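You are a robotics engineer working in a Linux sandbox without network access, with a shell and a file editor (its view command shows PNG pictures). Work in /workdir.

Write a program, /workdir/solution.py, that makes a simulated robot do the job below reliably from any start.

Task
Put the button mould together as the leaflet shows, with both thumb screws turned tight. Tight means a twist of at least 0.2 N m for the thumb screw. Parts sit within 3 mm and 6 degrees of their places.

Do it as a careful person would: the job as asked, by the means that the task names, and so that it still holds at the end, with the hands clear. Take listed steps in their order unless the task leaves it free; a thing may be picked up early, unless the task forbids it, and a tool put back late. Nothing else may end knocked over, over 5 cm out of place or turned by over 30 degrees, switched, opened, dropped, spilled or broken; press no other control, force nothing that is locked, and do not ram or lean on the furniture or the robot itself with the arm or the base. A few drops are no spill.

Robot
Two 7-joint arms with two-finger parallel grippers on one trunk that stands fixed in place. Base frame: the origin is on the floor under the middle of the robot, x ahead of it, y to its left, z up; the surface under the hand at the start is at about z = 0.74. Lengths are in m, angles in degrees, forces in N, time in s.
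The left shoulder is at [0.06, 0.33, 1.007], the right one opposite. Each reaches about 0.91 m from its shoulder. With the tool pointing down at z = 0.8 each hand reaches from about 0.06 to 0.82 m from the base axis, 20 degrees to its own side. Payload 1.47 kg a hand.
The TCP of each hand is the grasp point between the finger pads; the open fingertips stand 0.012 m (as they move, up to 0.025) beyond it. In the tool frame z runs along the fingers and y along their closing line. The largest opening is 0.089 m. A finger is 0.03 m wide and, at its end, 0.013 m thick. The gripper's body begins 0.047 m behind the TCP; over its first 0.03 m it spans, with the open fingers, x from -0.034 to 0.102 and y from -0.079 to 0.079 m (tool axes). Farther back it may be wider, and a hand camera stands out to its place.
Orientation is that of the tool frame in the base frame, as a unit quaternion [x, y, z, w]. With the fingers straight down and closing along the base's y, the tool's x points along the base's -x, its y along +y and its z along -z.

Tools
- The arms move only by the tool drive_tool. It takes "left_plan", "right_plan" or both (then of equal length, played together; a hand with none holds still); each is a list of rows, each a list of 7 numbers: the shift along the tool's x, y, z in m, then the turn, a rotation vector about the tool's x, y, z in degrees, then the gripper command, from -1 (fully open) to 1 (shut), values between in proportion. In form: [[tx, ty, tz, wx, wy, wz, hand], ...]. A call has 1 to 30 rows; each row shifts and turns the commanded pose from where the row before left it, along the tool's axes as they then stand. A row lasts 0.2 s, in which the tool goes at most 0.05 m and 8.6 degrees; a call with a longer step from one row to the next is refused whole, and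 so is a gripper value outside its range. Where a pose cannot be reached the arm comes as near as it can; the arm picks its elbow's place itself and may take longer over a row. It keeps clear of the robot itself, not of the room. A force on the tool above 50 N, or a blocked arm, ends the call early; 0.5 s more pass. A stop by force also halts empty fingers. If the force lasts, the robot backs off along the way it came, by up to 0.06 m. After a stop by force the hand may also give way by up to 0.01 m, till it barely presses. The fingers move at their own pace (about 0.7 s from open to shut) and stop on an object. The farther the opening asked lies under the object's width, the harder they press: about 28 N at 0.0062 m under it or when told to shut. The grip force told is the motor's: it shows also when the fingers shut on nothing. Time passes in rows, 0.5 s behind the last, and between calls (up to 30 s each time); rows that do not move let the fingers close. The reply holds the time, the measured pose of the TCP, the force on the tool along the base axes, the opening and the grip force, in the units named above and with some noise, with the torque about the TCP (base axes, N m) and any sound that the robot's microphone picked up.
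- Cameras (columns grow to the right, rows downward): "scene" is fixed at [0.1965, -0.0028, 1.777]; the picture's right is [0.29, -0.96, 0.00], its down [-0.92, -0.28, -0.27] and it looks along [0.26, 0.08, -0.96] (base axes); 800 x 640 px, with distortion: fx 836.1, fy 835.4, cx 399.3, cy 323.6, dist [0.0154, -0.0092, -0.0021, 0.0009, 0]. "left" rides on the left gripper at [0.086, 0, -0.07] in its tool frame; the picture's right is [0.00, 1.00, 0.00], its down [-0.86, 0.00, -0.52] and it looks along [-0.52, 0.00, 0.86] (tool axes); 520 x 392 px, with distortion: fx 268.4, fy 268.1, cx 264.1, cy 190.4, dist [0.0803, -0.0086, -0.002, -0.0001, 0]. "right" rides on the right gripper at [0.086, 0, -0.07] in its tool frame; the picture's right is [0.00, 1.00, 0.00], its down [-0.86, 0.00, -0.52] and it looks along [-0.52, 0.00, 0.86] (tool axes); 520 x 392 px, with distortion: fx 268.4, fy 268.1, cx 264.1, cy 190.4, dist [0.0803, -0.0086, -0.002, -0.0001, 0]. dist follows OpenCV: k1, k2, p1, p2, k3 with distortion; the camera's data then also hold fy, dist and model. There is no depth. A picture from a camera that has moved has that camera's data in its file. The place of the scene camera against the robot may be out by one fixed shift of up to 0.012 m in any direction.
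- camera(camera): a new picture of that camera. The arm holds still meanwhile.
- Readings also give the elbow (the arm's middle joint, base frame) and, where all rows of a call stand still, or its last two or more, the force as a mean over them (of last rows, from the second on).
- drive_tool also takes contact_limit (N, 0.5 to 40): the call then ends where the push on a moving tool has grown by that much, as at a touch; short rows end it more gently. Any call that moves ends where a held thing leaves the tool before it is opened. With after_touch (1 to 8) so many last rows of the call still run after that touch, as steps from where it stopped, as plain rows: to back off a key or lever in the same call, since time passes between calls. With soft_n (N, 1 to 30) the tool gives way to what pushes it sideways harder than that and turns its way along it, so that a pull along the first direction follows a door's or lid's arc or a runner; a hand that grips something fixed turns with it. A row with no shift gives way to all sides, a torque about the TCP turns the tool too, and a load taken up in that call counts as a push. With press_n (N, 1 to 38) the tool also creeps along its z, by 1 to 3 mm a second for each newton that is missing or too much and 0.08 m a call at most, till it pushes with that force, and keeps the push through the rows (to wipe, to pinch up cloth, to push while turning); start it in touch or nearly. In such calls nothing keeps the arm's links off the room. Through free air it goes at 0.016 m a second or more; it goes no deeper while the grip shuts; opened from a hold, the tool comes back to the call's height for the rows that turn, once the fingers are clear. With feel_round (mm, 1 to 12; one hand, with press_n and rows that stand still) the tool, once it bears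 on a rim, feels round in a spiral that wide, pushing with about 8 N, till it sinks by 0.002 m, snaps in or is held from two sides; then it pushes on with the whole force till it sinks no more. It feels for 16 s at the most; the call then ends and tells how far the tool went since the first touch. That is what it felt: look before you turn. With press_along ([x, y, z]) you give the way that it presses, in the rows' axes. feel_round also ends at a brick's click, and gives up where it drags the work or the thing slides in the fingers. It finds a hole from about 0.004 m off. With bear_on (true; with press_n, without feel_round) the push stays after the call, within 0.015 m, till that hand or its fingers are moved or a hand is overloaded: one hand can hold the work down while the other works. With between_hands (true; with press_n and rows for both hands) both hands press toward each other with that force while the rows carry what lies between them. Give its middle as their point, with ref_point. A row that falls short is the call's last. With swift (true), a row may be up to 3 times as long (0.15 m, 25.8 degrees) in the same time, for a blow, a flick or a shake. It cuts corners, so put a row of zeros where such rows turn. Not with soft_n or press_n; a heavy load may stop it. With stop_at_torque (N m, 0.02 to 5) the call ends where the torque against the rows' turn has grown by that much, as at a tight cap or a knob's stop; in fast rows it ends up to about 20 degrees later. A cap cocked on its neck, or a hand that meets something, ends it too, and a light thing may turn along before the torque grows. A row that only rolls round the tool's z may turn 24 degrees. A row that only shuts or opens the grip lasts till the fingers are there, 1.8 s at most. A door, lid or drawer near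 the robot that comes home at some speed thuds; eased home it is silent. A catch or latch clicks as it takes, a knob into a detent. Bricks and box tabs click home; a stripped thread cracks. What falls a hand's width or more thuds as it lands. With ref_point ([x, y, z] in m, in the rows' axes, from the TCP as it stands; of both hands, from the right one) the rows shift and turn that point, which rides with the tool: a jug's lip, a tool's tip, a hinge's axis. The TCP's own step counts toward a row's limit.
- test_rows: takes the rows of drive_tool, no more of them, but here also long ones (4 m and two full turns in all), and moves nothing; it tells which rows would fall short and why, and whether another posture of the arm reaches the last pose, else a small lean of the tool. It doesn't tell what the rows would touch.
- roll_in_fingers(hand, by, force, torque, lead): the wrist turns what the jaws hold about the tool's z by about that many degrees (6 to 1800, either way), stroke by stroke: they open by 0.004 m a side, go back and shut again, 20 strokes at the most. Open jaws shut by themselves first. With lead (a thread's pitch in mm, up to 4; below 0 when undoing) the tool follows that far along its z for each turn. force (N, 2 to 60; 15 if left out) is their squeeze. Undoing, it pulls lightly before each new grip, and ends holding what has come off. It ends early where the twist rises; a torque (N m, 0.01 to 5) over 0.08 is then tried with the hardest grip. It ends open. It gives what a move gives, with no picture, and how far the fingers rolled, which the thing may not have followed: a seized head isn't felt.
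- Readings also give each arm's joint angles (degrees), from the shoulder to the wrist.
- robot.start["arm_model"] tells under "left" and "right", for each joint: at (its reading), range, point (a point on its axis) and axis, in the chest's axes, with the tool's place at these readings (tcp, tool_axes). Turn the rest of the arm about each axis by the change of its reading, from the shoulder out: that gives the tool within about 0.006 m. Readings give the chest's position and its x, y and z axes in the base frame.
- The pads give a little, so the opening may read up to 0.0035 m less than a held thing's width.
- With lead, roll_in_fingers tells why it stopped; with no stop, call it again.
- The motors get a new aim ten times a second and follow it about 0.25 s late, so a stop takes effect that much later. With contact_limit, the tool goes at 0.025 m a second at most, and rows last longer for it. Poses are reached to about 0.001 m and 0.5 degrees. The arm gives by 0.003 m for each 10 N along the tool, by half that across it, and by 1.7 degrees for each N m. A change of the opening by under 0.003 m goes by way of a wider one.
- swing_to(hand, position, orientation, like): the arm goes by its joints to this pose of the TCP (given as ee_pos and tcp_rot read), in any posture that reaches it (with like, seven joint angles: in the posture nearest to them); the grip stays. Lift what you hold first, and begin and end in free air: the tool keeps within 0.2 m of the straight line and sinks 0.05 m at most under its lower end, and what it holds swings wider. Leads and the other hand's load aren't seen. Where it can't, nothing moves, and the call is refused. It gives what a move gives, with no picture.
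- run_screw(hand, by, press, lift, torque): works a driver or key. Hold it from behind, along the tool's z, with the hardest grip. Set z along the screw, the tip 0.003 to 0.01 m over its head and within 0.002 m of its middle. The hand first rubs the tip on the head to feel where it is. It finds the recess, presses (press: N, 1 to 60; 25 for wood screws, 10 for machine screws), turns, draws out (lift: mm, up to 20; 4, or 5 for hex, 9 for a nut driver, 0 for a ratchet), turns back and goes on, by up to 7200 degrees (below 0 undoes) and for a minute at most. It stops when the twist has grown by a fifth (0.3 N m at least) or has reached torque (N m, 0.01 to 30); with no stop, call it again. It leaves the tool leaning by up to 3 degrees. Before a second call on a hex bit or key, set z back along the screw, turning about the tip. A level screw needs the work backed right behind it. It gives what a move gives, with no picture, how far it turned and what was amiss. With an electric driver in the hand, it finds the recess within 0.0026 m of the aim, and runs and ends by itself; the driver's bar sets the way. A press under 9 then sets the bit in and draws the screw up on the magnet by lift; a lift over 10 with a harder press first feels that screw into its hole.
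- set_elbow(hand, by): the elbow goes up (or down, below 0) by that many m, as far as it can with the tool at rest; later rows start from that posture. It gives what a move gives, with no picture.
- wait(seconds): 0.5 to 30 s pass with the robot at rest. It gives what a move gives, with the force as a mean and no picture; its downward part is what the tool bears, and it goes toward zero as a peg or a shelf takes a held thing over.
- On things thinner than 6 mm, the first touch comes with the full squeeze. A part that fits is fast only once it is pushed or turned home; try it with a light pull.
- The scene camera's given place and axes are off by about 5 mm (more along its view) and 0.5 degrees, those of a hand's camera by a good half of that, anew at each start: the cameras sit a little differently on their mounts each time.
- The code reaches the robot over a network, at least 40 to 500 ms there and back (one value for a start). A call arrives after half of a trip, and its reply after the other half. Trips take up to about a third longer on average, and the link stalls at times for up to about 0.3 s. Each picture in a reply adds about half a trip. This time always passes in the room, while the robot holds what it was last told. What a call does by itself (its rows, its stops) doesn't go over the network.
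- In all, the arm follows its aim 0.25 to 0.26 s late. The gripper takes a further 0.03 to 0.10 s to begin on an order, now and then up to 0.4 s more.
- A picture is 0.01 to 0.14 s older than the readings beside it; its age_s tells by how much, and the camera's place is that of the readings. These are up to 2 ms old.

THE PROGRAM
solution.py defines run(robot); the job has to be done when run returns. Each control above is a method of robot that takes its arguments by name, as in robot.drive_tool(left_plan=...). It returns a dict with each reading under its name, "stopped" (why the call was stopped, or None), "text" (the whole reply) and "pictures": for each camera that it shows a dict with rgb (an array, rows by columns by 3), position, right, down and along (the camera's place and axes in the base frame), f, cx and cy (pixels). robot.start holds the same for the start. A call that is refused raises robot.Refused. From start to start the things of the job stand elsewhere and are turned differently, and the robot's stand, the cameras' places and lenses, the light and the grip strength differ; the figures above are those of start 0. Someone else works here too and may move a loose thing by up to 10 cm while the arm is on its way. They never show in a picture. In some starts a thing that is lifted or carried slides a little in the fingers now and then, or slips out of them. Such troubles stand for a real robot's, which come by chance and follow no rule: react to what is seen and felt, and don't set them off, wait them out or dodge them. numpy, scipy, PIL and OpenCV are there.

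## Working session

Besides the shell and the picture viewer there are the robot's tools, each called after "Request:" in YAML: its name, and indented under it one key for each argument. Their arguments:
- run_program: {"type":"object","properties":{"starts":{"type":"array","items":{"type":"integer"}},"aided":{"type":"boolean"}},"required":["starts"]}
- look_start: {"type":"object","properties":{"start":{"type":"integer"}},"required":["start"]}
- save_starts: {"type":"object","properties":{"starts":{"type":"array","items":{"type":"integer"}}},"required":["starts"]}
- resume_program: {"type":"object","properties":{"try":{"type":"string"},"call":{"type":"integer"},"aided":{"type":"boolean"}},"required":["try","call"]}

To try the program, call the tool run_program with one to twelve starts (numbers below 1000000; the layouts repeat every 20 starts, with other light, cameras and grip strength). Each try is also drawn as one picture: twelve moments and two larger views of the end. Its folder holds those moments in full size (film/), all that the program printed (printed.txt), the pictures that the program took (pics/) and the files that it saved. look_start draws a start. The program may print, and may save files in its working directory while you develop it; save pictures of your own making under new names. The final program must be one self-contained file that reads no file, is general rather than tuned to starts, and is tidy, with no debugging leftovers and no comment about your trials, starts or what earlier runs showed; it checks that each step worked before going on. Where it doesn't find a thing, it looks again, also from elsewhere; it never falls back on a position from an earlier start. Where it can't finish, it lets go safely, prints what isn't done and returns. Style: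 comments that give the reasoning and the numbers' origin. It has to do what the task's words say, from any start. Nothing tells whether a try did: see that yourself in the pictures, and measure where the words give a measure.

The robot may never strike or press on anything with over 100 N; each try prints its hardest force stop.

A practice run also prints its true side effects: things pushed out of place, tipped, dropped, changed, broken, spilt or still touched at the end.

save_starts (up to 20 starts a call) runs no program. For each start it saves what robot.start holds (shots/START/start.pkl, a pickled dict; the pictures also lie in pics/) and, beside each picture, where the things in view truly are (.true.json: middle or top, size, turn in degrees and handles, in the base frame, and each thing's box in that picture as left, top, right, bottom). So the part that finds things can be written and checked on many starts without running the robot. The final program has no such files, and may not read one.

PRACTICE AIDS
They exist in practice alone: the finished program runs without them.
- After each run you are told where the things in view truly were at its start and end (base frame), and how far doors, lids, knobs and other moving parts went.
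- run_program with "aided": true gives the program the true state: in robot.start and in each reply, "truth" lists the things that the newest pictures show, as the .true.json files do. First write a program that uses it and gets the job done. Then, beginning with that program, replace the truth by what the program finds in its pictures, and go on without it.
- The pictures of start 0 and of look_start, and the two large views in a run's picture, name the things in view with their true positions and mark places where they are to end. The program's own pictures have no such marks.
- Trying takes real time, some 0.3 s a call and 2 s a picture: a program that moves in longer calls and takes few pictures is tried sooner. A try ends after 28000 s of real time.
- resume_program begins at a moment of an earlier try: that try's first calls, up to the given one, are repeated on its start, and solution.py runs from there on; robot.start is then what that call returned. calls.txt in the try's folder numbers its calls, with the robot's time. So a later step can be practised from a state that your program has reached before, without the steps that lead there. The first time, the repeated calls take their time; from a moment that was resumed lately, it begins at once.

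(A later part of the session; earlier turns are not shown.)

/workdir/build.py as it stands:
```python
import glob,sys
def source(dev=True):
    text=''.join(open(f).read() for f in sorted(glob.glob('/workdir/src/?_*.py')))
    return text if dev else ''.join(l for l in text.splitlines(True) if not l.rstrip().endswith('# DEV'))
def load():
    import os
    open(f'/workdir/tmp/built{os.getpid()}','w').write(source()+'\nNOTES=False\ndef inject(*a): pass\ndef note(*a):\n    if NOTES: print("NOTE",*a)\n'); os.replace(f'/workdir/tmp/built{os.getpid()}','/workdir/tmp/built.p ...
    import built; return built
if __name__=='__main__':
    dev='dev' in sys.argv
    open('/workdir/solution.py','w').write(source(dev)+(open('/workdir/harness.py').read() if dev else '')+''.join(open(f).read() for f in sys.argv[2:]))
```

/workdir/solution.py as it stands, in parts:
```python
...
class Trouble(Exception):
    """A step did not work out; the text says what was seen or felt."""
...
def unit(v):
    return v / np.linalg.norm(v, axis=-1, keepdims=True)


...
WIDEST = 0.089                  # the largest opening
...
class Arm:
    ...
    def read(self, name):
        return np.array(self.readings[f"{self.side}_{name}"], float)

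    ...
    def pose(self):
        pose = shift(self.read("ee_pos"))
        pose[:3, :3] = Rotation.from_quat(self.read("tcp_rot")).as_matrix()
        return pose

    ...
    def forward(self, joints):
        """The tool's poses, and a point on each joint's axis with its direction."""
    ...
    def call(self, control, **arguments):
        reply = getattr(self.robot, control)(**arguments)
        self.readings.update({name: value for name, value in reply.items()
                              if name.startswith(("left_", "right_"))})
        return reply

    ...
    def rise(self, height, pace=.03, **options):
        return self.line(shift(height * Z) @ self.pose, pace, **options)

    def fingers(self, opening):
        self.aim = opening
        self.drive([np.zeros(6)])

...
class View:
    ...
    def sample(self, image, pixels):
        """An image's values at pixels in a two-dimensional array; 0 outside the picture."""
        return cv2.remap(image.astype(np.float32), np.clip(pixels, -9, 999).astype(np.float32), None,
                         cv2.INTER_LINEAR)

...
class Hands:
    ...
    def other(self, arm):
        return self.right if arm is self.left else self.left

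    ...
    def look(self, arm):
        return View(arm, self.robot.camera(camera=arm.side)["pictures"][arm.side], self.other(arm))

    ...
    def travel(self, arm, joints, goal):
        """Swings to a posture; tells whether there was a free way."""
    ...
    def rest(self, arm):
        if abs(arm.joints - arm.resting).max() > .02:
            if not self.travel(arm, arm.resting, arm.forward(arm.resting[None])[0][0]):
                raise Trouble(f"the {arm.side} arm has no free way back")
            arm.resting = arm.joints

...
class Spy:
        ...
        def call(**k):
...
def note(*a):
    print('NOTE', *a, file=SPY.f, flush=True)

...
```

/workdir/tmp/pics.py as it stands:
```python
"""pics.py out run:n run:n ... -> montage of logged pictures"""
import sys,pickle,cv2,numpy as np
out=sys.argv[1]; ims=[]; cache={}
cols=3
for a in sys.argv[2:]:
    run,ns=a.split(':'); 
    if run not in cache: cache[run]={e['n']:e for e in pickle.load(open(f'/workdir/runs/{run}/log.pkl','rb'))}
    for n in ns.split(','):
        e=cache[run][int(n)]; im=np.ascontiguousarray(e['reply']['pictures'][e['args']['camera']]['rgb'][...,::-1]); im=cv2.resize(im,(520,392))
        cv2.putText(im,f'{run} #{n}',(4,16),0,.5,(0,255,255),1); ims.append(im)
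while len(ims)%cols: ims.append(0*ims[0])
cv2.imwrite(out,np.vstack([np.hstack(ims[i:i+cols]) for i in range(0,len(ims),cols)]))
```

```bash
cd /workdir; cat > tmp/inject3.py <<'E'

# ---- drop tests: any kind, anywhere on the way
import random
COUNT = {}
def inject(job, thing, take, leave, depth):
    global RNG, DROPS
    if not COUNT:
        RNG = random.Random(str(job.robot.start['left_ee_pos']) + str(job.robot.start['right_force']))
        pool = [(n, k) for n, c in (('core', 4), ('pin', 1), ('pillar', 4), ('spring', 4), ('screw', 2), ('plate', 1)) for k in range(1, c + 1)]
        pool += [('pin', 1), ('screw', 1), ('screw', 2)]
        DROPS = {d: round(RNG.uniform(-.25, 1), 2) for d in RNG.sample(pool, 3)}
        print('drops', DROPS)
    name = thing.name.split()[-1]; COUNT[name] = COUNT.get(name, 0) + 1
    if (name, COUNT[name]) not in DROPS: return
    arm = take.arm; up = take.high[2, 3] - arm.pose[2, 3]; R = arm.pose[:3, :3]; f = DROPS[name, COUNT[name]]
    g = 1 - 2 * (arm.opening + .012) / WIDEST
    if f < 0:
        k = 2 + int(-f * 12); steps = [up / 4 * Z] * 4
    else:
        arm.rise(up)
        joints = arm.joints + f * (leave.joints - arm.joints)
        job.rest(job.other(arm))
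        before = arm.joints + max(0, f - .15) * (leave.joints - arm.joints)
        if not job.travel(arm, before, arm.forward(before[None])[0][0]): print('no way for the test'); return
        way = (leave.high - take.high)[:3, 3] * (1, 1, 0); step = unit(way) * min(.025, np.linalg.norm(way) * .08)
        R = arm.pose[:3, :3]; steps = [step] * 3; k = 2
    rows = [[*map(float, s @ R), 0, 0, 0, 1. if i < k - 1 else g] for i, s in enumerate(steps)]
    arm.call('drive_tool', **{arm.side + '_plan': rows}); arm.fingers(0)
    note('INJECTED', name, f)
    job.look(arm)
    raise Trouble(f'test drop of the {name}')
E
grep -n "inject" src/*.py; python3 build.py dev tmp/inject3.py; python3 -c "import ast;ast.parse(open('solution.py').read())"
```

```text
src/k_job.py:118:        inject(self, thing, take, leave, depth)  # DEV
```

Request:
run_program:
  starts: [200,201,202,203,204,205,206,207,208,209]
  aided: true

```text
start 200: the program ran to its end; ended at 1216 s after 566 calls; force stops 0; side effects: none; picture: runs/022_start200/film.png
truly, at the start (base frame, m): guide pillar middle [0.437, 0.333, 0.778], turned 88.0 degrees; copper core middle [0.345, 0.411, 0.773], turned 32.0 degrees; die spring middle [0.568, 0.367, 0.751], turned -17.0 degrees; guide pillar middle [0.436, 0.286, 0.778], turned 88.0 degrees; copper core middle [0.476, 0.418, 0.773], turned 136.0 degrees; die spring middle [0.341, 0.058, 0.751], turned -76.0 degrees; guide pillar middle [0.434, 0.239, 0.778], turned 88.0 degrees; copper core middle [0.565, 0.304, 0.773], turned 81.0 degrees; die spring middle [0.573, 0.195, 0.751], turned -153.0 degrees; guide pillar middle [0.433, 0.192, 0.778], turned 88.0 degrees; copper core middle [0.54, 0.133, 0.773], turned 44.0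 degrees; die spring middle [0.328, 0.281, 0.751], turned 146.0 degrees; brass locating pin middle [0.569, 0.005, 0.771], turned 85.0 degrees; stripper plate middle [0.431, -0.311, 0.777], turned -118.0 degrees; thumb screw middle [0.353, 0.189, 0.75], turned -53.0 degrees; thumb screw middle [0.605, -0.181, 0.75], turned 10.0 degrees
truly, at the end (base frame, m): guide pillar middle [0.4, -0.076, 0.798], turned 33.0 degrees; copper core middle [0.416, 0.021, 0.793], turned -42.0 degrees; guide pillar middle [0.4, 0.056, 0.798], turned 60.0 degrees; copper core middle [0.416, -0.041, 0.793], turned 76.0 degrees; guide pillar middle [0.48, -0.076, 0.798], turned 60.0 degrees; copper core middle [0.464, -0.041, 0.793], turned 36.0 degrees; guide pillar middle [0.48, 0.056, 0.798], turned 60.0 degrees; copper core middle [0.464, 0.021, 0.793], turned 30.0 degrees; brass locating pin middle [0.396, -0.01, 0.791], turned 105.0 degrees; stripper plate middle [0.44, -0.01, 0.824], turned -90.0 degrees; thumb screw middle [0.44, -0.076, 0.812], turned 115.0 degrees; thumb screw middle [0.44, 0.056, 0.812], turned 124.0 degrees; plate rest middle [0.432, -0.311, 0.747], turned -118.0 degrees; parts block middle [0.463, 0.262, 0.749], turned -92.0 degrees; tip cushion middle [0.4, -0.585, 0.747], turned 90.0 degrees; centring ring middle [0.405, -0.7, 0.746], turned -60.0 degrees
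drops {('screw', 1): -0.17, ('screw', 2): 1.0, ('plate', 1): -0.1}
While fitting the stripper plate: test drop of the plate.
While fitting thumb screw 1: test drop of the screw.
While fitting thumb screw 1: test drop of the screw.
While fitting thumb screw 2: the thumb screw stopped 32 mm short of its seat.
The mould is assembled and both screws are tight.
calls 566 sim 1216.4 real 1559 cpu 184

start 201: the program ran to its end; ended at 974 s after 357 calls; force stops 0; side effects: none; picture: runs/022_start201/film.png
truly, at the start (base frame, m): guide pillar middle [0.541, 0.341, 0.778], turned 87.0 degrees; copper core middle [0.464, 0.185, 0.773], turned 124.0 degrees; die spring middle [0.466, 0.357, 0.751], turned 153.0 degrees; guide pillar middle [0.538, 0.294, 0.778], turned 87.0 degrees; copper core middle [0.446, 0.087, 0.773], turned 91.0 degrees; die spring middle [0.656, 0.204, 0.751], turned 144.0 degrees; guide pillar middle [0.535, 0.248, 0.778], turned 87.0 degrees; copper core middle [0.664, 0.123, 0.773], turned -140.0 degrees; die spring middle [0.445, 0.252, 0.751], turned -113.0 degrees; guide pillar middle [0.533, 0.201, 0.778], turned 87.0 degrees; copper core middle [0.6, -0.154, 0.773], turned 32.0 degrees; die spring middle [0.807, 0.398, 0.751], turned 117.0 degrees; brass locating pin middle [0.679, -0.076, 0.771], turned 92.0 degrees; stripper plate middle [0.515, -0.295, 0.777], turned -62.0 degrees; thumb screw middle [0.674, -0.22, 0.75], turned 4.0 degrees; thumb screw middle [0.428, 0.008, 0.75], turned -26.0 degrees
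truly, at the end (base frame, m): guide pillar middle [0.541, 0.341, 0.778], turned 87.0 degrees; copper core middle [0.516, 0.021, 0.793], turned 109.0 degrees; die spring middle [0.466, 0.357, 0.751], turned 153.0 degrees; guide pillar middle [0.538, 0.294, 0.778], turned 87.0 degrees; copper core middle [0.564, 0.022, 0.793], turned 91.0 degrees; die spring middle [0.656, 0.204, 0.751], turned 144.0 degrees; guide pillar middle [0.535, 0.248, 0.778], turned 87.0 degrees; copper core middle [0.516, -0.041, 0.793], turned -154.0 degrees; die spring middle [0.445, 0.252, 0.751], turned -113.0 degrees; guide pillar middle [0.533, 0.201, 0.778], turned 87.0 degrees; copper core middle [0.564, -0.041, 0.793], turned -26.0 degrees; die spring middle [0.807, 0.398, 0.751], turned 117.0 degrees; brass locating pin middle [0.717, -0.024, 0.745], turned 14.0 degrees; stripper plate middle [0.515, -0.295, 0.777], turned -62.0 degrees; thumb screw middle [0.674, -0.22, 0.75], turned 4.0 degrees; thumb screw middle [0.427, 0.009, 0.75], turned -26.0 degrees
drops {('pin', 1): -0.11, ('core', 2): 0.62, ('screw', 1): 0.62}
While fitting core 2: test drop of the core.
While fitting locating pin 1: test drop of the pin.
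While fitting locating pin 1: no locating pin is within reach.
While fitting locating pin 1: no locating pin is within reach.
While fitting locating pin 1: no locating pin is within reach.
While fitting locating pin 1: no locating pin is within reach.
While fitting locating pin 1: no locating pin is within reach.
While fitting locating pin 1: no locating pin is within reach.
Not done: fitting locating pin 1, fitting pillar 1, fitting pillar 2, fitting pillar 3, fitting pillar 4, fitting spring 1, fitting spring 2, fitting spring 3, fitting spring 4, fitting the stripper plate, fitting thumb screw 1, fitting thumb screw 2, tightening screw 1, tightening screw 2, trying screw 1 again, the final check.
calls 357 sim 973.6 real 1882 cpu 474

start 202: the program ran to its end; ended at 1605 s after 639 calls; force stops 0; side effects: none; picture: runs/022_start202/film.png
truly, at the start (base frame, m): guide pillar middle [0.395, 0.368, 0.778], turned 96.0 degrees; copper core middle [0.559, 0.355, 0.773], turned -17.0 degrees; die spring middle [0.505, 0.471, 0.751], turned 83.0 degrees; guide pillar middle [0.4, 0.321, 0.778], turned 96.0 degrees; copper core middle [0.617, 0.055, 0.773], turned -153.0 degrees; die spring middle [0.622, 0.343, 0.751], turned 64.0 degrees; guide pillar middle [0.405, 0.274, 0.778], turned 96.0 degrees; copper core middle [0.312, 0.258, 0.773], turned -18.0 degrees; die spring middle [0.35, 0.483, 0.751], turned 173.0 degrees; guide pillar middle [0.41, 0.228, 0.778], turned 96.0 degrees; copper core middle [0.353, 0.426, 0.773], turned 130.0 degrees; die spring middle [0.616, -0.013, 0.751], turned -85.0 degrees; brass locating pin middle [0.515, 0.068, 0.771], turned 93.0 degrees; stripper plate middle [0.408, -0.229, 0.777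], turned -97.0 degrees; thumb screw middle [0.567, 0.252, 0.75], turned -115.0 degrees; thumb screw middle [0.277, 0.081, 0.75], turned -150.0 degrees
truly, at the end (base frame, m): guide pillar middle [0.35, -0.026, 0.798], turned 43.0 degrees; copper core middle [0.414, 0.009, 0.793], turned -62.0 degrees; guide pillar middle [0.35, 0.106, 0.798], turned 112.0 degrees; copper core middle [0.414, 0.071, 0.793], turned -168.0 degrees; guide pillar middle [0.43, -0.026, 0.798], turned 77.0 degrees; copper core middle [0.366, 0.009, 0.793], turned -138.0 degrees; guide pillar middle [0.43, 0.106, 0.798], turned 38.0 degrees; copper core middle [0.366, 0.071, 0.793], turned 11.0 degrees; brass locating pin middle [0.346, 0.04, 0.791], turned 75.0 degrees; stripper plate middle [0.39, 0.04, 0.824], turned -90.0 degrees; thumb screw middle [0.39, 0.106, 0.812], turned 88.0 degrees; thumb screw middle [0.39, -0.026, 0.812], turned 0.0 degrees; empty jug shell middle [0.523, -0.552, 0.84], turned -70.0 degrees; parts block middle [0.43, 0.301, 0.749], turned -84.0 degrees; tip cushion middle [0.35, -0.535, 0.747], turned 90.0 degrees; plate rest middle [0.408, -0.229, 0.747], turned -97.0 degrees
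drops {('core', 2): 0.53, ('pillar', 4): 0.17, ('pillar', 1): 0.59}
While fitting core 2: test drop of the core.
While fitting pillar 1: test drop of the pillar.
While fitting pillar 3: test drop of the pillar.
The mould is assembled and both screws are tight.
calls 639 sim 1604.7 real 2026 cpu 302

start 203: the program ran to its end; ended at 1306 s after 543 calls; force stops 0; side effects: none; picture: runs/022_start203/film.png
truly, at the start (base frame, m): guide pillar middle [0.346, 0.293, 0.778], turned 99.0 degrees; copper core middle [0.523, 0.363, 0.773], turned 64.0 degrees; die spring middle [0.479, 0.301, 0.751], turned -170.0 degrees; guide pillar middle [0.353, 0.247, 0.778], turned 99.0 degrees; copper core middle [0.591, 0.048, 0.773], turned -56.0 degrees; die spring middle [0.625, 0.339, 0.751], turned 50.0 degrees; guide pillar middle [0.36, 0.201, 0.778], turned 99.0 degrees; copper core middle [0.292, -0.107, 0.773], turned -179.0 degrees; die spring middle [0.538, 0.096, 0.751], turned 112.0 degrees; guide pillar middle [0.367, 0.154, 0.778], turned 99.0 degrees; copper core middle [0.598, -0.041, 0.773], turned 155.0 degrees; die spring middle [0.269, 0.318, 0.751], turned -177.0 degrees; brass locating pin middle [0.535, -0.103, 0.771], turned 86.0 degrees; stripper plate middle [0.357, -0.316, 0.777], turned -89.0 degrees; thumb screw middle [0.581, 0.143, 0.75], turned 180.0 degrees; thumb screw middle [0.514, 0.179, 0.75], turned -33.0 degrees
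truly, at the end (base frame, m): guide pillar middle [0.35, 0.056, 0.798], turned 73.0 degrees; copper core middle [0.366, -0.041, 0.793], turned -27.0 degrees; guide pillar middle [0.43, -0.076, 0.798], turned 90.0 degrees; copper core middle [0.366, 0.021, 0.793], turned -56.0 degrees; die spring middle [0.35, -0.076, 0.791], turned -10.0 degrees; guide pillar middle [0.35, -0.076, 0.798], turned 42.0 degrees; copper core middle [0.414, 0.021, 0.793], turned -163.0 degrees; guide pillar middle [0.43, 0.056, 0.798], turned 46.0 degrees; copper core middle [0.414, -0.041, 0.793], turned 169.0 degrees; brass locating pin middle [0.346, -0.01, 0.791], turned 134.0 degrees; stripper plate middle [0.39, -0.01, 0.824], turned -91.0 degrees; thumb screw middle [0.39, -0.076, 0.812], turned -116.0 degrees; thumb screw middle [0.39, 0.056, 0.812], turned 74.0 degrees; parts block middle [0.384, 0.228, 0.749], turned -81.0 degrees; plate rest middle [0.357, -0.315, 0.747], turned -89.0 degrees; empty jug shell middle [0.523, -0.602, 0.84], turned -70.0 degrees
drops {('pillar', 2): 0.96, ('core', 1): 0.49, ('plate', 1): -0.12}
While fitting core 1: test drop of the core.
While fitting pillar 2: stopped in row 4 (left hand): the held thing left the tool; the commanded pose is now the measured one.
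While fitting the stripper plate: test drop of the plate.
The mould is assembled and both screws are tight.
calls 543 sim 1305.7 real 1647 cpu 230

start 204: the program ran to its end; ended at 1914 s after 762 calls; force stops 0; side effects: none; picture: runs/022_start204/film.png
truly, at the start (base frame, m): guide pillar middle [0.533, 0.292, 0.778], turned 84.0 degrees; copper core middle [0.686, 0.225, 0.773], turned 46.0 degrees; die spring middle [0.695, 0.084, 0.751], turned -24.0 degrees; guide pillar middle [0.528, 0.245, 0.778], turned 84.0 degrees; copper core middle [0.676, 0.166, 0.773], turned -171.0 degrees; die spring middle [0.559, 0.356, 0.751], turned -33.0 degrees; guide pillar middle [0.524, 0.198, 0.778], turned 84.0 degrees; copper core middle [0.664, 0.287, 0.773], turned -37.0 degrees; die spring middle [0.607, 0.374, 0.751], turned -163.0 degrees; guide pillar middle [0.519, 0.152, 0.778], turned 84.0 degrees; copper core middle [0.763, 0.0, 0.773], turned -103.0 degrees; die spring middle [0.455, 0.386, 0.751], turned 61.0 degrees; brass locating pin middle [0.678, -0.13, 0.771], turned 93.0 degrees; stripper plate middle [0.557, -0.315, 0.777], turned -66.0 degrees; thumb screw middle [0.442, 0.189, 0.75], turned -32.0 degrees; thumb screw middle [0.494, -0.157, 0.75], turned -63.0 degrees
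truly, at the end (base frame, m): guide pillar middle [0.5, -0.076, 0.798], turned 14.0 degrees; copper core middle [0.516, 0.021, 0.793], turned 16.0 degrees; die spring middle [0.58, 0.056, 0.791], turned -39.0 degrees; guide pillar middle [0.5, 0.056, 0.798], turned 60.0 degrees; copper core middle [0.564, 0.021, 0.793], turned 174.0 degrees; guide pillar middle [0.58, -0.076, 0.798], turned 33.0 degrees; copper core middle [0.516, -0.041, 0.793], turned -67.0 degrees; guide pillar middle [0.58, 0.056, 0.798], turned 14.0 degrees; copper core middle [0.564, -0.041, 0.793], turned -118.0 degrees; die spring middle [0.5, 0.057, 0.791], turned 16.0 degrees; brass locating pin middle [0.496, -0.01, 0.791], turned 74.0 degrees; stripper plate middle [0.54, -0.01, 0.824], turned -91.0 degrees; thumb screw middle [0.54, 0.056, 0.812], turned 128.0 degrees; thumb screw middle [0.54, -0.076, 0.812], turned -42.0 degrees; tip cushion middle [0.5, -0.585, 0.747], turned 90.0 degrees; plate rest middle [0.558, -0.316, 0.747], turned -66.0 degrees
drops {('pillar', 2): 0.96, ('spring', 2): 0.82, ('pin', 1): 0.28}
While fitting locating pin 1: test drop of the pin.
While fitting pillar 2: test drop of the pillar.
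While fitting spring 2: test drop of the spring.
While fitting spring 2: the spring is not seen where it was.
The mould is assembled and both screws are tight.
calls 762 sim 1914.0 real 2772 cpu 459

start 205: the program ran to its end; ended at 1314 s after 590 calls; force stops 0; side effects: none; picture: runs/022_start205/film.png
truly, at the start (base frame, m): guide pillar middle [0.322, 0.38, 0.778], turned 90.0 degrees; copper core middle [0.306, 0.173, 0.773], turned -124.0 degrees; die spring middle [0.462, 0.217, 0.751], turned 164.0 degrees; guide pillar middle [0.322, 0.333, 0.778], turned 90.0 degrees; copper core middle [0.46, 0.312, 0.773], turned 99.0 degrees; die spring middle [0.368, 0.17, 0.751], turned -140.0 degrees; guide pillar middle [0.322, 0.286, 0.778], turned 90.0 degrees; copper core middle [0.262, 0.264, 0.773], turned 122.0 degrees; die spring middle [0.472, 0.158, 0.751], turned 109.0 degrees; guide pillar middle [0.322, 0.239, 0.778], turned 90.0 degrees; copper core middle [0.523, 0.345, 0.773], turned -162.0 degrees; die spring middle [0.246, 0.16, 0.751], turned 54.0 degrees; brass locating pin middle [0.473, 0.021, 0.771], turned 85.0 degrees; stripper plate middle [0.471, -0.17, 0.777], turned -101.0 degrees; thumb screw middle [0.521, 0.181, 0.75], turned 161.0 degrees; thumb screw middle [0.539, 0.02, 0.75], turned 10.0 degrees
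truly, at the end (base frame, m): guide pillar middle [0.3, 0.106, 0.798], turned 47.0 degrees; copper core middle [0.364, 0.071, 0.793], turned 59.0 degrees; die spring middle [0.3, -0.026, 0.791], turned 121.0 degrees; guide pillar middle [0.38, -0.026, 0.798], turned 44.0 degrees; copper core middle [0.316, 0.071, 0.793], turned 56.0 degrees; guide pillar middle [0.3, -0.026, 0.798], turned 85.0 degrees; copper core middle [0.364, 0.009, 0.793], turned 106.0 degrees; die spring middle [0.38, -0.026, 0.791], turned 124.0 degrees; guide pillar middle [0.38, 0.106, 0.798], turned 78.0 degrees; copper core middle [0.316, 0.009, 0.793], turned 152.0 degrees; brass locating pin middle [0.296, 0.04, 0.791], turned 85.0 degrees; stripper plate middle [0.339, 0.04, 0.824], turned -90.0 degrees; thumb screw middle [0.34, 0.106, 0.812], turned -44.0 degrees; thumb screw middle [0.34, -0.026, 0.812], turned 11.0 degrees; empty jug shell middle [0.473, -0.552, 0.84], turned -70.0 degrees; parts block middle [0.35, 0.31, 0.749], turned -90.0 degrees
drops {('pillar', 2): -0.23, ('pin', 1): 0.49, ('core', 1): 0.4}
While fitting core 1: test drop of the core.
While fitting locating pin 1: test drop of the pin.
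While fitting pillar 2: test drop of the pillar.
The mould is assembled and both screws are tight.
calls 590 sim 1314.1 real 2077 cpu 350

start 206: the program ran to its end; ended at 2088 s after 899 calls; force stops 0; side effects: none; picture: runs/022_start206/film.png
truly, at the start (base frame, m): guide pillar middle [0.322, 0.33, 0.778], turned 90.0 degrees; copper core middle [0.237, 0.178, 0.773], turned 116.0 degrees; die spring middle [0.433, 0.169, 0.751], turned 15.0 degrees; guide pillar middle [0.322, 0.283, 0.778], turned 90.0 degrees; copper core middle [0.487, 0.108, 0.773], turned -77.0 degrees; die spring middle [0.519, 0.155, 0.751], turned 85.0 degrees; guide pillar middle [0.322, 0.236, 0.778], turned 90.0 degrees; copper core middle [0.565, 0.226, 0.773], turned -36.0 degrees; die spring middle [0.25, 0.108, 0.751], turned -33.0 degrees; guide pillar middle [0.322, 0.189, 0.778], turned 90.0 degrees; copper core middle [0.225, 0.264, 0.773], turned -106.0 degrees; die spring middle [0.304, 0.126, 0.751], turned 160.0 degrees; brass locating pin middle [0.518, -0.055, 0.771], turned 70.0 degrees; stripper plate middle [0.318, -0.304, 0.777], turned -115.0 degrees; thumb screw middle [0.555, 0.304, 0.75], turned -171.0 degrees; thumb screw middle [0.243, -0.124, 0.75], turned -164.0 degrees
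truly, at the end (base frame, m): die spring middle [0.38, -0.077, 0.791], turned -17.0 degrees; guide pillar middle [0.3, -0.076, 0.798], turned -5.0 degrees; guide pillar middle [0.38, -0.076, 0.798], turned 56.0 degrees; copper core middle [0.316, -0.041, 0.793], turned -81.0 degrees; stripper plate middle [0.318, -0.304, 0.777], turned -115.0 degrees; thumb screw middle [0.554, 0.304, 0.75], turned -171.0 degrees; thumb screw middle [0.463, -0.193, 0.75], turned -90.0 degrees; empty jug shell middle [0.473, -0.602, 0.84], turned -70.0 degrees; parts block middle [0.35, 0.261, 0.749], turned -90.0 degrees; plate rest middle [0.318, -0.304, 0.747], turned -115.0 degrees; tip cushion middle [0.3, -0.585, 0.747], turned 90.0 degrees; centring ring middle [0.305, -0.7, 0.746], turned -60.0 degrees; mould block middle [0.351, -0.01, 0.76], turned -90.0 degrees
drops {('core', 2): 0.55, ('spring', 2): 0.55, ('pillar', 3): 0.43}
While fitting core 2: test drop of the core.
While fitting pillar 3: test drop of the pillar.
While fitting spring 2: test drop of the spring.
While fitting spring 4: no spring is within reach.
While fitting spring 4: no spring is within reach.
While fitting spring 4: no spring was found.
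While fitting spring 4: no spring is within reach.
While fitting spring 4: no spring is within reach.
While fitting spring 4: no spring is within reach.
While fitting spring 4: no spring is within reach.
Not done: fitting spring 4, fitting the stripper plate, fitting thumb screw 1, fitting thumb screw 2, tightening screw 1, tightening screw 2, trying screw 1 again, the final check.
calls 899 sim 2088.3 real 2842 cpu 655

start 207: the program ran to its end; ended at 1513 s after 665 calls; force stops 0; side effects: none; picture: runs/022_start207/film.png
truly, at the start (base frame, m): guide pillar middle [0.353, 0.337, 0.778], turned 90.0 degrees; copper core middle [0.29, 0.236, 0.773], turned 61.0 degrees; die spring middle [0.517, 0.321, 0.751], turned 47.0 degrees; guide pillar middle [0.353, 0.29, 0.778], turned 90.0 degrees; copper core middle [0.566, 0.304, 0.773], turned 117.0 degrees; die spring middle [0.36, 0.14, 0.751], turned 82.0 degrees; guide pillar middle [0.353, 0.243, 0.778], turned 90.0 degrees; copper core middle [0.474, 0.149, 0.773], turned -175.0 degrees; die spring middle [0.525, 0.152, 0.751], turned -175.0 degrees; guide pillar middle [0.352, 0.196, 0.778], turned 90.0 degrees; copper core middle [0.61, 0.106, 0.773], turned -137.0 degrees; die spring middle [0.557, 0.206, 0.751], turned -43.0 degrees; brass locating pin middle [0.52, 0.009, 0.771], turned 96.0 degrees; stripper plate middle [0.507, -0.241, 0.777], turned -71.0 degrees; thumb screw middle [0.488, 0.241, 0.75], turned 23.0 degrees; thumb screw middle [0.581, -0.057, 0.75], turned -7.0 degrees
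truly, at the end (base frame, m): guide pillar middle [0.35, -0.076, 0.798], turned 31.0 degrees; copper core middle [0.366, 0.021, 0.793], turned 46.0 degrees; guide pillar middle [0.35, 0.056, 0.798], turned 46.0 degrees; copper core middle [0.366, -0.041, 0.793], turned 27.0 degrees; die spring middle [0.351, -0.076, 0.791], turned -53.0 degrees; guide pillar middle [0.43, -0.076, 0.798], turned 61.0 degrees; copper core middle [0.414, 0.022, 0.793], turned 170.0 degrees; guide pillar middle [0.43, 0.056, 0.798], turned 14.0 degrees; copper core middle [0.414, -0.04, 0.793], turned -167.0 degrees; brass locating pin middle [0.346, -0.01, 0.791], turned 96.0 degrees; stripper plate middle [0.39, -0.01, 0.824], turned -90.0 degrees; thumb screw middle [0.39, -0.076, 0.812], turned -132.0 degrees; thumb screw middle [0.39, 0.056, 0.812], turned 14.0 degrees; parts block middle [0.381, 0.268, 0.749], turned -91.0 degrees; tip cushion middle [0.35, -0.585, 0.747], turned 90.0 degrees; plate rest middle [0.507, -0.241, 0.747], turned -71.0 degrees
drops {('pin', 1): 0.45, ('spring', 1): 0.58, ('screw', 2): 0.67}
While fitting locating pin 1: test drop of the pin.
While fitting spring 1: test drop of the spring.
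While fitting the stripper plate: a swing of the right arm was stopped: stopped (right hand): the held thing left the tool; the commanded pose is now the measured one.
While fitting thumb screw 1: a swing of the left arm was stopped: stopped (left hand): the held thing left the tool; the commanded pose is now the measured one.
While fitting thumb screw 1: test drop of the screw.
The mould is assembled and both screws are tight.
calls 665 sim 1513.3 real 1922 cpu 287

start 208: the program ran to its end; ended at 1529 s after 797 calls; force stops 0; side effects: none; picture: runs/022_start208/film.png
truly, at the start (base frame, m): guide pillar middle [0.394, 0.39, 0.778], turned 93.0 degrees; copper core middle [0.522, 0.279, 0.773], turned -112.0 degrees; die spring middle [0.62, 0.378, 0.751], turned -48.0 degrees; guide pillar middle [0.396, 0.343, 0.778], turned 93.0 degrees; copper core middle [0.634, 0.081, 0.773], turned 78.0 degrees; die spring middle [0.415, 0.509, 0.751], turned 147.0 degrees; guide pillar middle [0.399, 0.296, 0.778], turned 93.0 degrees; copper core middle [0.327, 0.205, 0.773], turned -6.0 degrees; die spring middle [0.327, 0.379, 0.751], turned 155.0 degrees; guide pillar middle [0.401, 0.249, 0.778], turned 93.0 degrees; copper core middle [0.619, 0.222, 0.773], turned -71.0 degrees; die spring middle [0.562, 0.229, 0.751], turned 86.0 degrees; brass locating pin middle [0.573, 0.047, 0.771], turned 85.0 degrees; stripper plate middle [0.467, -0.186, 0.777], turned -59.0 degrees; thumb screw middle [0.611, 0.16, 0.75], turned -85.0 degrees; thumb screw middle [0.658, 0.005, 0.75], turned -143.0 degrees
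truly, at the end (base frame, m): guide pillar middle [0.4, 0.024, 0.798], turned 45.0 degrees; copper core middle [0.416, 0.121, 0.793], turned -141.0 degrees; die spring middle [0.48, 0.024, 0.791], turned -78.0 degrees; guide pillar middle [0.4, 0.156, 0.798], turned 60.0 degrees; copper core middle [0.464, 0.059, 0.793], turned 62.0 degrees; die spring middle [0.418, 0.092, 0.79], turned 89.0 degrees; guide pillar middle [0.48, 0.024, 0.798], turned 75.0 degrees; copper core middle [0.464, 0.121, 0.793], turned -6.0 degrees; die spring middle [0.4, 0.156, 0.791], turned 125.0 degrees; copper core middle [0.416, 0.059, 0.793], turned -86.0 degrees; brass locating pin middle [0.396, 0.09, 0.791], turned 31.0 degrees; stripper plate middle [0.467, -0.186, 0.777], turned -59.0 degrees; thumb screw middle [0.611, 0.162, 0.75], turned -85.0 degrees; thumb screw middle [0.657, 0.004, 0.75], turned -143.0 degrees; tip cushion middle [0.4, -0.485, 0.747], turned 90.0 degrees; parts block middle [0.426, 0.322, 0.749], turned -87.0 degrees
drops {('spring', 4): 0.97, ('screw', 1): 0.96, ('screw', 2): 0.96}
While fitting spring 4: test drop of the spring.
While fitting spring 4: no spring is within reach.
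While fitting spring 4: no spring was found.
While fitting spring 4: no spring was found.
While fitting spring 4: no spring was found.
While fitting spring 4: no spring was found.
While fitting spring 4: no spring was found.
Not done: fitting spring 4, fitting the stripper plate, fitting thumb screw 1, fitting thumb screw 2, tightening screw 1, tightening screw 2, trying screw 1 again, the final check.
calls 797 sim 1529.1 real 2429 cpu 562

start 209: the program ran to its end; ended at 2717 s after 1055 calls; force stops 0; side effects: mould pillar3 on the floor; picture: runs/022_start209/film.png
truly, at the start (base frame, m): guide pillar middle [0.311, 0.385, 0.778], turned 91.0 degrees; copper core middle [0.232, 0.445, 0.773], turned 105.0 degrees; die spring middle [0.424, 0.22, 0.751], turned -69.0 degrees; guide pillar middle [0.312, 0.338, 0.778], turned 91.0 degrees; copper core middle [0.506, 0.259, 0.773], turned 133.0 degrees; die spring middle [0.553, 0.203, 0.751], turned 47.0 degrees; guide pillar middle [0.313, 0.291, 0.778], turned 91.0 degrees; copper core middle [0.641, 0.329, 0.773], turned -48.0 degrees; die spring middle [0.226, 0.335, 0.751], turned -175.0 degrees; guide pillar middle [0.314, 0.244, 0.778], turned 91.0 degrees; copper core middle [0.295, 0.191, 0.773], turned 148.0 degrees; die spring middle [0.611, 0.386, 0.751], turned -164.0 degrees; brass locating pin middle [0.468, 0.0, 0.771], turned 85.0 degrees; stripper plate middle [0.373, -0.199, 0.777], turned -118.0 degrees; thumb screw middle [0.553, 0.089, 0.75], turned 28.0 degrees; thumb screw middle [0.544, -0.03, 0.75], turned 131.0 degrees
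truly, at the end (base frame, m): guide pillar middle [0.3, 0.106, 0.798], turned 30.0 degrees; copper core middle [0.316, 0.071, 0.793], turned 74.0 degrees; die spring middle [0.424, 0.22, 0.751], turned -69.0 degrees; guide pillar middle [0.38, -0.026, 0.798], turned 45.0 degrees; copper core middle [0.364, 0.01, 0.793], turned 103.0 degrees; die spring middle [0.553, 0.203, 0.751], turned 47.0 degrees; copper core middle [0.316, 0.01, 0.793], turned -123.0 degrees; die spring middle [0.226, 0.335, 0.751], turned -175.0 degrees; guide pillar middle [0.38, 0.106, 0.798], turned 59.0 degrees; copper core middle [0.364, 0.071, 0.793], turned 133.0 degrees; die spring middle [0.611, 0.386, 0.751], turned -164.0 degrees; brass locating pin middle [0.296, 0.04, 0.791], turned 80.0 degrees; stripper plate middle [0.373, -0.199, 0.777], turned -118.0 degrees; thumb screw middle [0.553, 0.089, 0.75], turned 28.0 degrees; thumb screw middle [0.543, -0.031, 0.75], turned 127.0 degrees; empty jug shell middle [0.474, -0.552, 0.84], turned -70.0 degrees
drops {('pin', 1): 0.65, ('screw', 2): 0.12, ('pillar', 2): 0.15}
While freeing the screws: stopped in row 3 (right hand): the held thing left the tool; the commanded pose is now the measured one.
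While fitting locating pin 1: test drop of the pin.
While fitting pillar 2: stopped in row 4 (left hand): the held thing left the tool; the commanded pose is now the measured one.
While fitting pillar 2: the fingers, 0 mm apart, do not hold the pillar.
While fitting pillar 4: the pillar is not seen where it was.
While fitting pillar 4: no pillar was found.
While fitting pillar 4: the fingers, 0 mm apart, do not hold the pillar.
While fitting pillar 4: no pillar was found.
While fitting pillar 4: no pillar was found.
While fitting pillar 4: no pillar was found.
While fitting pillar 4: the pillar is not seen where it was.
Not done: fitting pillar 4, fitting spring 1, fitting spring 2, fitting spring 3, fitting spring 4, fitting the stripper plate, fitting thumb screw 1, fitting thumb screw 2, tightening screw 1, tightening screw 2, trying screw 1 again, the final check.
calls 1055 sim 2716.3 real 3747 cpu 923
```

```bash
cd /workdir; for s in 201 206 208 209; do echo == $s; grep -n -E "TROUBLE|INJECT|NOTE (close|stray|found|loose|stock)" runs/022_start$s/trace.txt | cut -c1-260 | tail -14; done; grep -n "# DEV" src/*.py | cut -c1-200
```

```text
== 201
501:NOTE stray locating pin tilted_poses 0.97 [717.0, -25.0, 744.0] 90
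503:NOTE stray locating pin tilted_poses 0.78 [720.0, -37.0, 745.0] 90
505:NOTE stray locating pin tilted_poses 0.76 [715.0, -12.0, 742.0] 89
507:NOTE stray locating pin tilted_poses 0.75 [717.0, -24.0, 748.0] 70
509:NOTE stray locating pin tilted_poses 0.75 [718.0, -29.0, 745.0] 71
511:NOTE stock {'base': [540.0, -10.0], 'stripper plate': [517.0, -295.0], 'pillar rack': [564.0, 270.0], 'pin block': [679.0, -75.0]} [0, 0, 0, 0, 0]
512:NOTE TROUBLE no locating pin is within reach
542:NOTE stray locating pin tilted_poses 0.96 [717.0, -24.0, 744.0] 90
544:NOTE stray locating pin tilted_poses 0.77 [719.0, -36.0, 744.0] 88
546:NOTE stray locating pin tilted_poses 0.76 [714.0, -13.0, 743.0] 86
548:NOTE stray locating pin tilted_poses 0.72 [718.0, -30.0, 746.0] 70
550:NOTE stray locating pin tilted_poses 0.71 [717.0, -26.0, 750.0] 68
552:NOTE stock {'base': [540.0, -10.0], 'stripper plate': [517.0, -295.0], 'pillar rack': [564.0, 270.0], 'pin block': [679.0, -75.0]} [0, 0, 0, 0, 0]
553:NOTE TROUBLE no locating pin is within reach
== 206
1155:NOTE stray spring tilted_poses 0.84 [338.0, 7.0, 793.0] 24
1157:NOTE stray spring tilted_poses 0.83 [338.0, 8.0, 793.0] 48
1159:NOTE stray spring tilted_poses 0.82 [338.0, 8.0, 793.0] 46
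1161:NOTE stray spring tilted_poses 0.82 [337.0, 7.0, 792.0] 14
1163:NOTE TROUBLE no spring is within reach
1183:NOTE stock {'base': [340.0, -10.0], 'stripper plate': [317.0, -303.0], 'pillar rack': [350.0, 261.0], 'pin block': [517.0, -58.0]} [0, 0, 0, 1, 0]
1212:NOTE stock {'base': [340.0, -10.0], 'stripper plate': [318.0, -303.0], 'pillar rack': [349.0, 261.0], 'pin block': [517.0, -58.0]} [0, 0, 0, 1, 0]
1227:NOTE stray spring upright_poses 0.84 [338.0, 6.0, 791.0] 0
1229:NOTE stray spring tilted_poses 0.88 [339.0, 7.0, 790.0] 8
1231:NOTE stray spring tilted_poses 0.84 [339.0, 8.0, 793.0] 32
1233:NOTE stray spring tilted_poses 0.83 [338.0, 8.0, 793.0] 42
1235:NOTE stray spring tilted_poses 0.82 [338.0, 9.0, 792.0] 66
1237:NOTE stray spring tilted_poses 0.82 [338.0, 8.0, 793.0] 22
1239:NOTE TROUBLE no spring is within reach
== 208
899:NOTE stray spring tilted_poses 0.72 [418.0, 91.0, 791.0] 12
901:NOTE stray spring tilted_poses 0.72 [418.0, 92.0, 791.0] 31
903:NOTE stray spring tilted_poses 0.68 [420.0, 90.0, 793.0] 34
905:NOTE stray spring tilted_poses 0.68 [417.0, 91.0, 793.0] 25
932:NOTE TROUBLE no spring was found
956:NOTE stock {'base': [440.0, 90.0], 'stripper plate': [467.0, -186.0], 'pillar rack': [426.0, 321.0], 'pin block': [573.0, 47.0]} [0, 0, 0, 1, 0]
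991:NOTE stock {'base': [440.0, 90.0], 'stripper plate': [467.0, -187.0], 'pillar rack': [426.0, 321.0], 'pin block': [573.0, 47.0]} [0, 0, 0, 1, 0]
1006:NOTE stray spring upright_poses 0.84 [418.0, 90.0, 791.0] 0
1008:NOTE stray spring tilted_poses 0.94 [418.0, 90.0, 791.0] 7
1010:NOTE stray spring tilted_poses 0.73 [418.0, 91.0, 793.0] 29
1012:NOTE stray spring tilted_poses 0.69 [419.0, 91.0, 792.0] 16
1014:NOTE stray spring tilted_poses 0.67 [418.0, 91.0, 790.0] 33
1016:NOTE stray spring tilted_poses 0.67 [420.0, 90.0, 794.0] 38
1043:NOTE TROUBLE no spring was found
== 209
1998:NOTE stray pillar tilted_poses 0.3 [353.0, -211.0, 798.0] 32
2001:NOTE stray pillar tilted_poses 0.3 [372.0, -183.0, 798.0] 22
2004:NOTE stock {'base': [340.0, 40.0], 'stripper plate': [372.0, -197.0], 'pillar rack': [341.0, 315.0], 'pin block': [467.0, 1.0]} [0, 0, 1, 0, 0]
2020:NOTE stray pillar tilted_poses 0.23 [308.0, -30.0, 820.0] 13
2023:NOTE stray pillar tilted_poses 0.23 [367.0, -21.0, 817.0] 14
2026:NOTE stray pillar tilted_poses 0.22 [315.0, 116.0, 819.0] 12
2029:NOTE stray pillar tilted_poses 0.21 [447.0, 89.0, 772.0] 36
2040:NOTE stray pillar upright_poses 0.2 [371.0, -120.0, 800.0] 0
2042:NOTE stray pillar tilted_poses 0.32 [381.0, -223.0, 795.0] 31
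2045:NOTE stray pillar tilted_poses 0.31 [355.0, -211.0, 796.0] 32
2048:NOTE stray pillar tilted_poses 0.29 [378.0, -166.0, 797.0] 28
2051:NOTE stray pillar tilted_poses 0.26 [371.0, -206.0, 798.0] 24
2054:NOTE stray pillar tilted_poses 0.26 [371.0, -193.0, 799.0] 22
2065:NOTE TROUBLE the pillar is not seen where it was
src/g_find.py:30:    note("limits", room.front, room.neighbour, room.wall, pose[:2, 3], score)  # DEV
src/h_stray.py:89:    note("grooves", [round(1000 * float(f[0]), 1) for f in found])  # DEV
src/h_stray.py:139:            note("stray", kind.name, poses.__name__, round(float(worth[best]), 2), np.round(part.middle * 1000).tolist(), round(lean_of(part.pose)))  # DEV
src/h_stray.py:150:            note("  ->", part and round(float(part.score), 2))  # DEV
src/h_stray.py:190:                note(kind.name, stances, [(np.round(p.middle[:2] * 1000).tolist(), round(float(p.score), 2)) for p in parts])  # DEV
src/j_survey.py:59:        note("base", room.blocks[BASE][:3, 3] * 1000, score)  # DEV
src/j_survey.py:70:            note("calibrated", arm.side, len(close), score, arm.mount * 1000)  # DEV
src/j_survey.py:92:            note("stock", {b.name: np.round(p[:2, 3] * 1000).tolist() for b, p in room.blocks.items()}, [room.missing(k) for k in KINDS])  # DEV
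src/k_job.py:14:                note("plan", thing.name, arm.side, [(round(180 - lean_of(r.low)), round(float(r.cost), 1), round(r.opening * 1000)) for r in found])  # DEV
src/k_job.py:31:        note("check", thing.name, pose[:3, 3] * 1000, (seen - pose)[:3, 3] * 1000, round(score, 2))  # DEV
src/k_job.py:36:            note("hidden", thing.name)  # DEV
src/k_job.py:76:            self.look(arm)  # DEV
src/k_job.py:79:            note("left over", (arm.pose - goal)[:3, 3] * 1000)  # DEV
src/k_job.py:84:                note("left over", (arm.pose - goal)[:3, 3] * 1000)  # DEV
src/k_job.py:113:        note("hold", thing.name, np.round(hold, 5).tolist())  # DEV
src/k_job.py:114:        self.look(arm)  # DEV
src/k_job.py:118:        inject(self, thing, take, leave, depth)  # DEV
src/k_job.py:120:        self.look(arm)  # DEV
src/k_job.py:165:        note("seat", thing.name, len(views), (pose - seat)[:3, 3] * 1000, round(lean_of(pose), 1), round(score, 2))  # DEV
src/k_job.py:329:                note("TROUBLE", trouble)  # DEV
```

```bash
cd /workdir; grep -n -E "TROUBLE|INJECT" runs/022_start209/trace.txt | cut -c1-150; n=$(grep -n "left the tool" runs/022_start209/trace.txt | grep TROUBLE | sed -n 2p | cut -d: -f1); sed -n "$((n-14)),$((n+5))p" runs/022_start209/trace.txt | cut -c1-200;  n=$(grep -n "0 mm apart" runs/022_start209/trace.txt | head -1 | cut -d: -f1); sed -n "$((n-24)),$((n+1))p" runs/022_start209/trace.txt | cut -c1-200; grep -n -i -E "thud|sound|hear" runs/022_start209/trace.txt | cut -c1-250; sed -n 1218,1228p runs/022_start206/trace.txt | cut -c1-100;  sed -n 998,1007p runs/022_start208/trace.txt | cut -c1-100; sed -n 534,543p runs/022_start201/trace.txt | cut -c1-100
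```

```text
69:NOTE TROUBLE stopped in row 3 (right hand): the held thing left the tool; the commanded pose is now the measured one
225:NOTE INJECTED pin 0.65
227:NOTE TROUBLE test drop of the pin
348:NOTE TROUBLE stopped in row 4 (left hand): the held thing left the tool; the commanded pose is now the measured one
518:NOTE TROUBLE the fingers, 0 mm apart, do not hold the pillar
931:NOTE TROUBLE the pillar is not seen where it was
1132:NOTE TROUBLE no pillar was found
1301:NOTE TROUBLE the fingers, 0 mm apart, do not hold the pillar
1505:NOTE TROUBLE no pillar was found
1697:NOTE TROUBLE no pillar was found
1902:NOTE TROUBLE no pillar was found
2065:NOTE TROUBLE the pillar is not seen where it was
NOTE plan pillar left [(15, 0.3, 34), (15, 0.4, 20)]
  #246 drive_tool left t=572.2 [380.4 105.5 900.7] F [-0.2, 0.1, 0.3] o 0.0337 {} |  
  #247 swing_to left t=574.0 [314.3 288.7 942.9] F [0.1, -0.3, 0.0] o 0.0337 {} |  
  #248 camera left
NOTE check pillar [313.47 291.82 740.  ] [-0.56 -0.51  0.  ] 0.99
  #249 drive_tool left t=576.4 [313.6 286.4 851.4] F [0.0, -0.9, -0.3] o 0.0337 {} |  
  #250 camera left
NOTE check pillar [312.91 291.3  740.  ] [-0.24 -0.45  0.  ] 0.92
  #251 drive_tool left t=579.8 [314.4 287.3 808.3] F [0.7, -0.5, -0.5] o 0.0337 {'contact_limit': 8} |  
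  #252 drive_tool left t=581.1 [314.4 287.3 808.5] F [-0.2, -0.3, 0.3] o 0.0119 {} |  
NOTE hold pillar [[-0.96588, 0.0, -0.25897, 0.00389], [0.0, 1.0, 0.0, 0.0], [0.25897, 0.0, -0.96588, 0.0685], [0.0, 0.0, 0.0, 1.0]]
  #253 camera left
  #254 drive_tool left t=583.2 [314.  287.6 836.2] F [0.2, -0.3, -0.8] o 0.0119 {} |  
  #255 drive_tool left t=585.4 [314.1 287.6 943.2] F [0.3, 0.2, 0.1] o 0.0 {} | stopped in row 4 (left hand): the held thing left the tool; the commanded pose is now the measured one 
NOTE TROUBLE stopped in row 4 (left hand): the held thing left the tool; the commanded pose is now the measured one
  #256 drive_tool left t=587.1 [314.1 287.5 943.1] F [0.5, -0.7, -0.1] o 0.0888 {} |  {'heard': 'thud, thud'}
  #257 drive_tool right t=588.2 [ 330.3 -420.1 1080.2] F [0.3, 0.2, 0.5] o 0.0888 {} |  
  #258 swing_to left t=593.1 [ 249.3  398.9 1065.3] F [-0.4, 0.0, -1.3] o 0.0888 {} |  
  #259 camera left
  #260 swing_to left t=597.4 [ 450.   120.8 1065.3] F [-0.1, -0.4, 0.0] o 0.0888 {} |  
NOTE   -> None
NOTE stray pillar tilted_poses 0.3 [383.0, -221.0, 797.0] 31
NOTE grooves [1.2, 0.8]
NOTE   -> None
NOTE stray pillar tilted_poses 0.29 [370.0, -193.0, 796.0] 27
NOTE grooves [4.7, 1.2]
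NOTE   -> 0.37
NOTE stray pillar tilted_poses 0.27 [342.0, -191.0, 799.0] 27
NOTE grooves [0.1, 6.8]
NOTE   -> 0.15
NOTE stray pillar tilted_poses 0.27 [367.0, -169.0, 798.0] 18
NOTE grooves [13.3, 3.9]
NOTE   -> 0.24
NOTE plan pillar right [(3, 0.7, 34), (30, 0.4, 20)]
  #334 drive_tool right t=821.0 [ 371.9 -197.5  900.4] F [0.1, -0.1, 0.9] o 0.0336 {} |  
  #335 swing_to right t=822.2 [ 370.1 -201.5  941.9] F [-0.2, -0.7, 0.3] o 0.0336 {} |  
  #336 camera right
NOTE check pillar [ 370.91 -211.27  762.68] [-0.5   0.14  0.  ] 0.34
  #337 drive_tool right t=824.5 [ 371.3 -199.9  864.5] F [0.7, 0.1, -0.6] o 0.0336 {} |  
  #338 camera right
NOTE check pillar [ 370.41 -211.14  762.68] [ 2.4  -0.98  0.  ] 0.48
  #339 drive_tool right t=826.5 [ 372.  -202.4  864.3] F [0.8, -0.8, -0.2] o 0.0336 {} |  
  #340 drive_tool right t=828.8 [ 370.3 -202.2  830.1] F [-0.3, -0.4, -0.1] o 0.0336 {'contact_limit': 8} |  
  #341 drive_tool right t=830.5 [ 370.2 -202.3  830.2] F [0.5, -0.1, 0.3] o 0.0002 {} |  
NOTE TROUBLE the fingers, 0 mm apart, do not hold the pillar
  #342 drive_tool right t=831.8 [ 370.2 -202.3  830.2] F [-0.1, 0.0, -0.6] o 0.0079 {} |  
349:  #256 drive_tool left t=587.1 [314.1 287.5 943.1] F [0.5, -0.7, -0.1] o 0.0888 {} |  {'heard': 'thud, thud'}
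  #890 camera right
NOTE seat spring 3 [-4.09 -1.63 41.28] 0.0 0.18
  #891 swing_to right t=2058.8 [339.9  -9.5 900.2] F [-0.2, 0.5, 0.6] o 0.0887 {} |  
  #892 camera right
  #893 swing_to right t=2062.1 [340.2  -9.8 900. ] F [-0.3, -0.3, 0.5] o 0.0887 {} |  
  #894 camera right
  #895 swing_to right t=2065.5 [340.   -9.9 900. ] F [1.1, -0.1, 0.2] o 0.0887 {} |  
  #896 camera right
NOTE spring (True, False) []
NOTE stray spring upright_poses 0.84 [338.0, 6.0, 791.0] 0
NOTE   -> 0.48
NOTE seat spring 3 [-3.71 -0.11 40.17] 0.0 0.12
  #767 swing_to left t=1467.6 [440.2  90.  899.9] F [1.0, -0.3, -0.2] o 0.0889 {} |  
  #768 camera left
  #769 swing_to left t=1470.5 [440.1  89.9 899.9] F [0.5, -0.2, -0.7] o 0.0889 {} |  
  #770 camera left
  #771 swing_to left t=1473.3 [440.   90.1 899.9] F [-0.2, 0.4, 0.2] o 0.0889 {} |  
  #772 camera left
NOTE spring (True, False) []
NOTE stray spring upright_poses 0.84 [418.0, 90.0, 791.0] 0
NOTE   -> 0.49
  #348 swing_to left t=940.7 [ 297.8  302.2 1078.8] F [-0.4, -0.2, 0.2] o 0.0889 {} |  
  #349 swing_to right t=944.9 [678.8 -76.2 899.7] F [-0.3, 0.5, 0.1] o 0.0885 {} |  
  #350 camera right
  #351 swing_to right t=948.8 [678.8 -75.1 900. ] F [-0.3, -0.5, 0.0] o 0.0885 {} |  
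  #352 camera right
  #353 swing_to right t=951.9 [678.9 -74.8 899.9] F [-0.3, 0.7, 0.0] o 0.0885 {} |  
  #354 camera right
NOTE locating pin () [([679.0, -76.0], 0.11)]
NOTE stray locating pin tilted_poses 0.96 [717.0, -24.0, 744.0] 90
NOTE   -> 0.78
```

```bash
cd /workdir; python3 tmp/pics.py tmp/m.png 022_start201:350,352,354 022_start206:892,894,896 022_start208:768,770,772 022_start209:259,336,338
```

```text
(no output)
```

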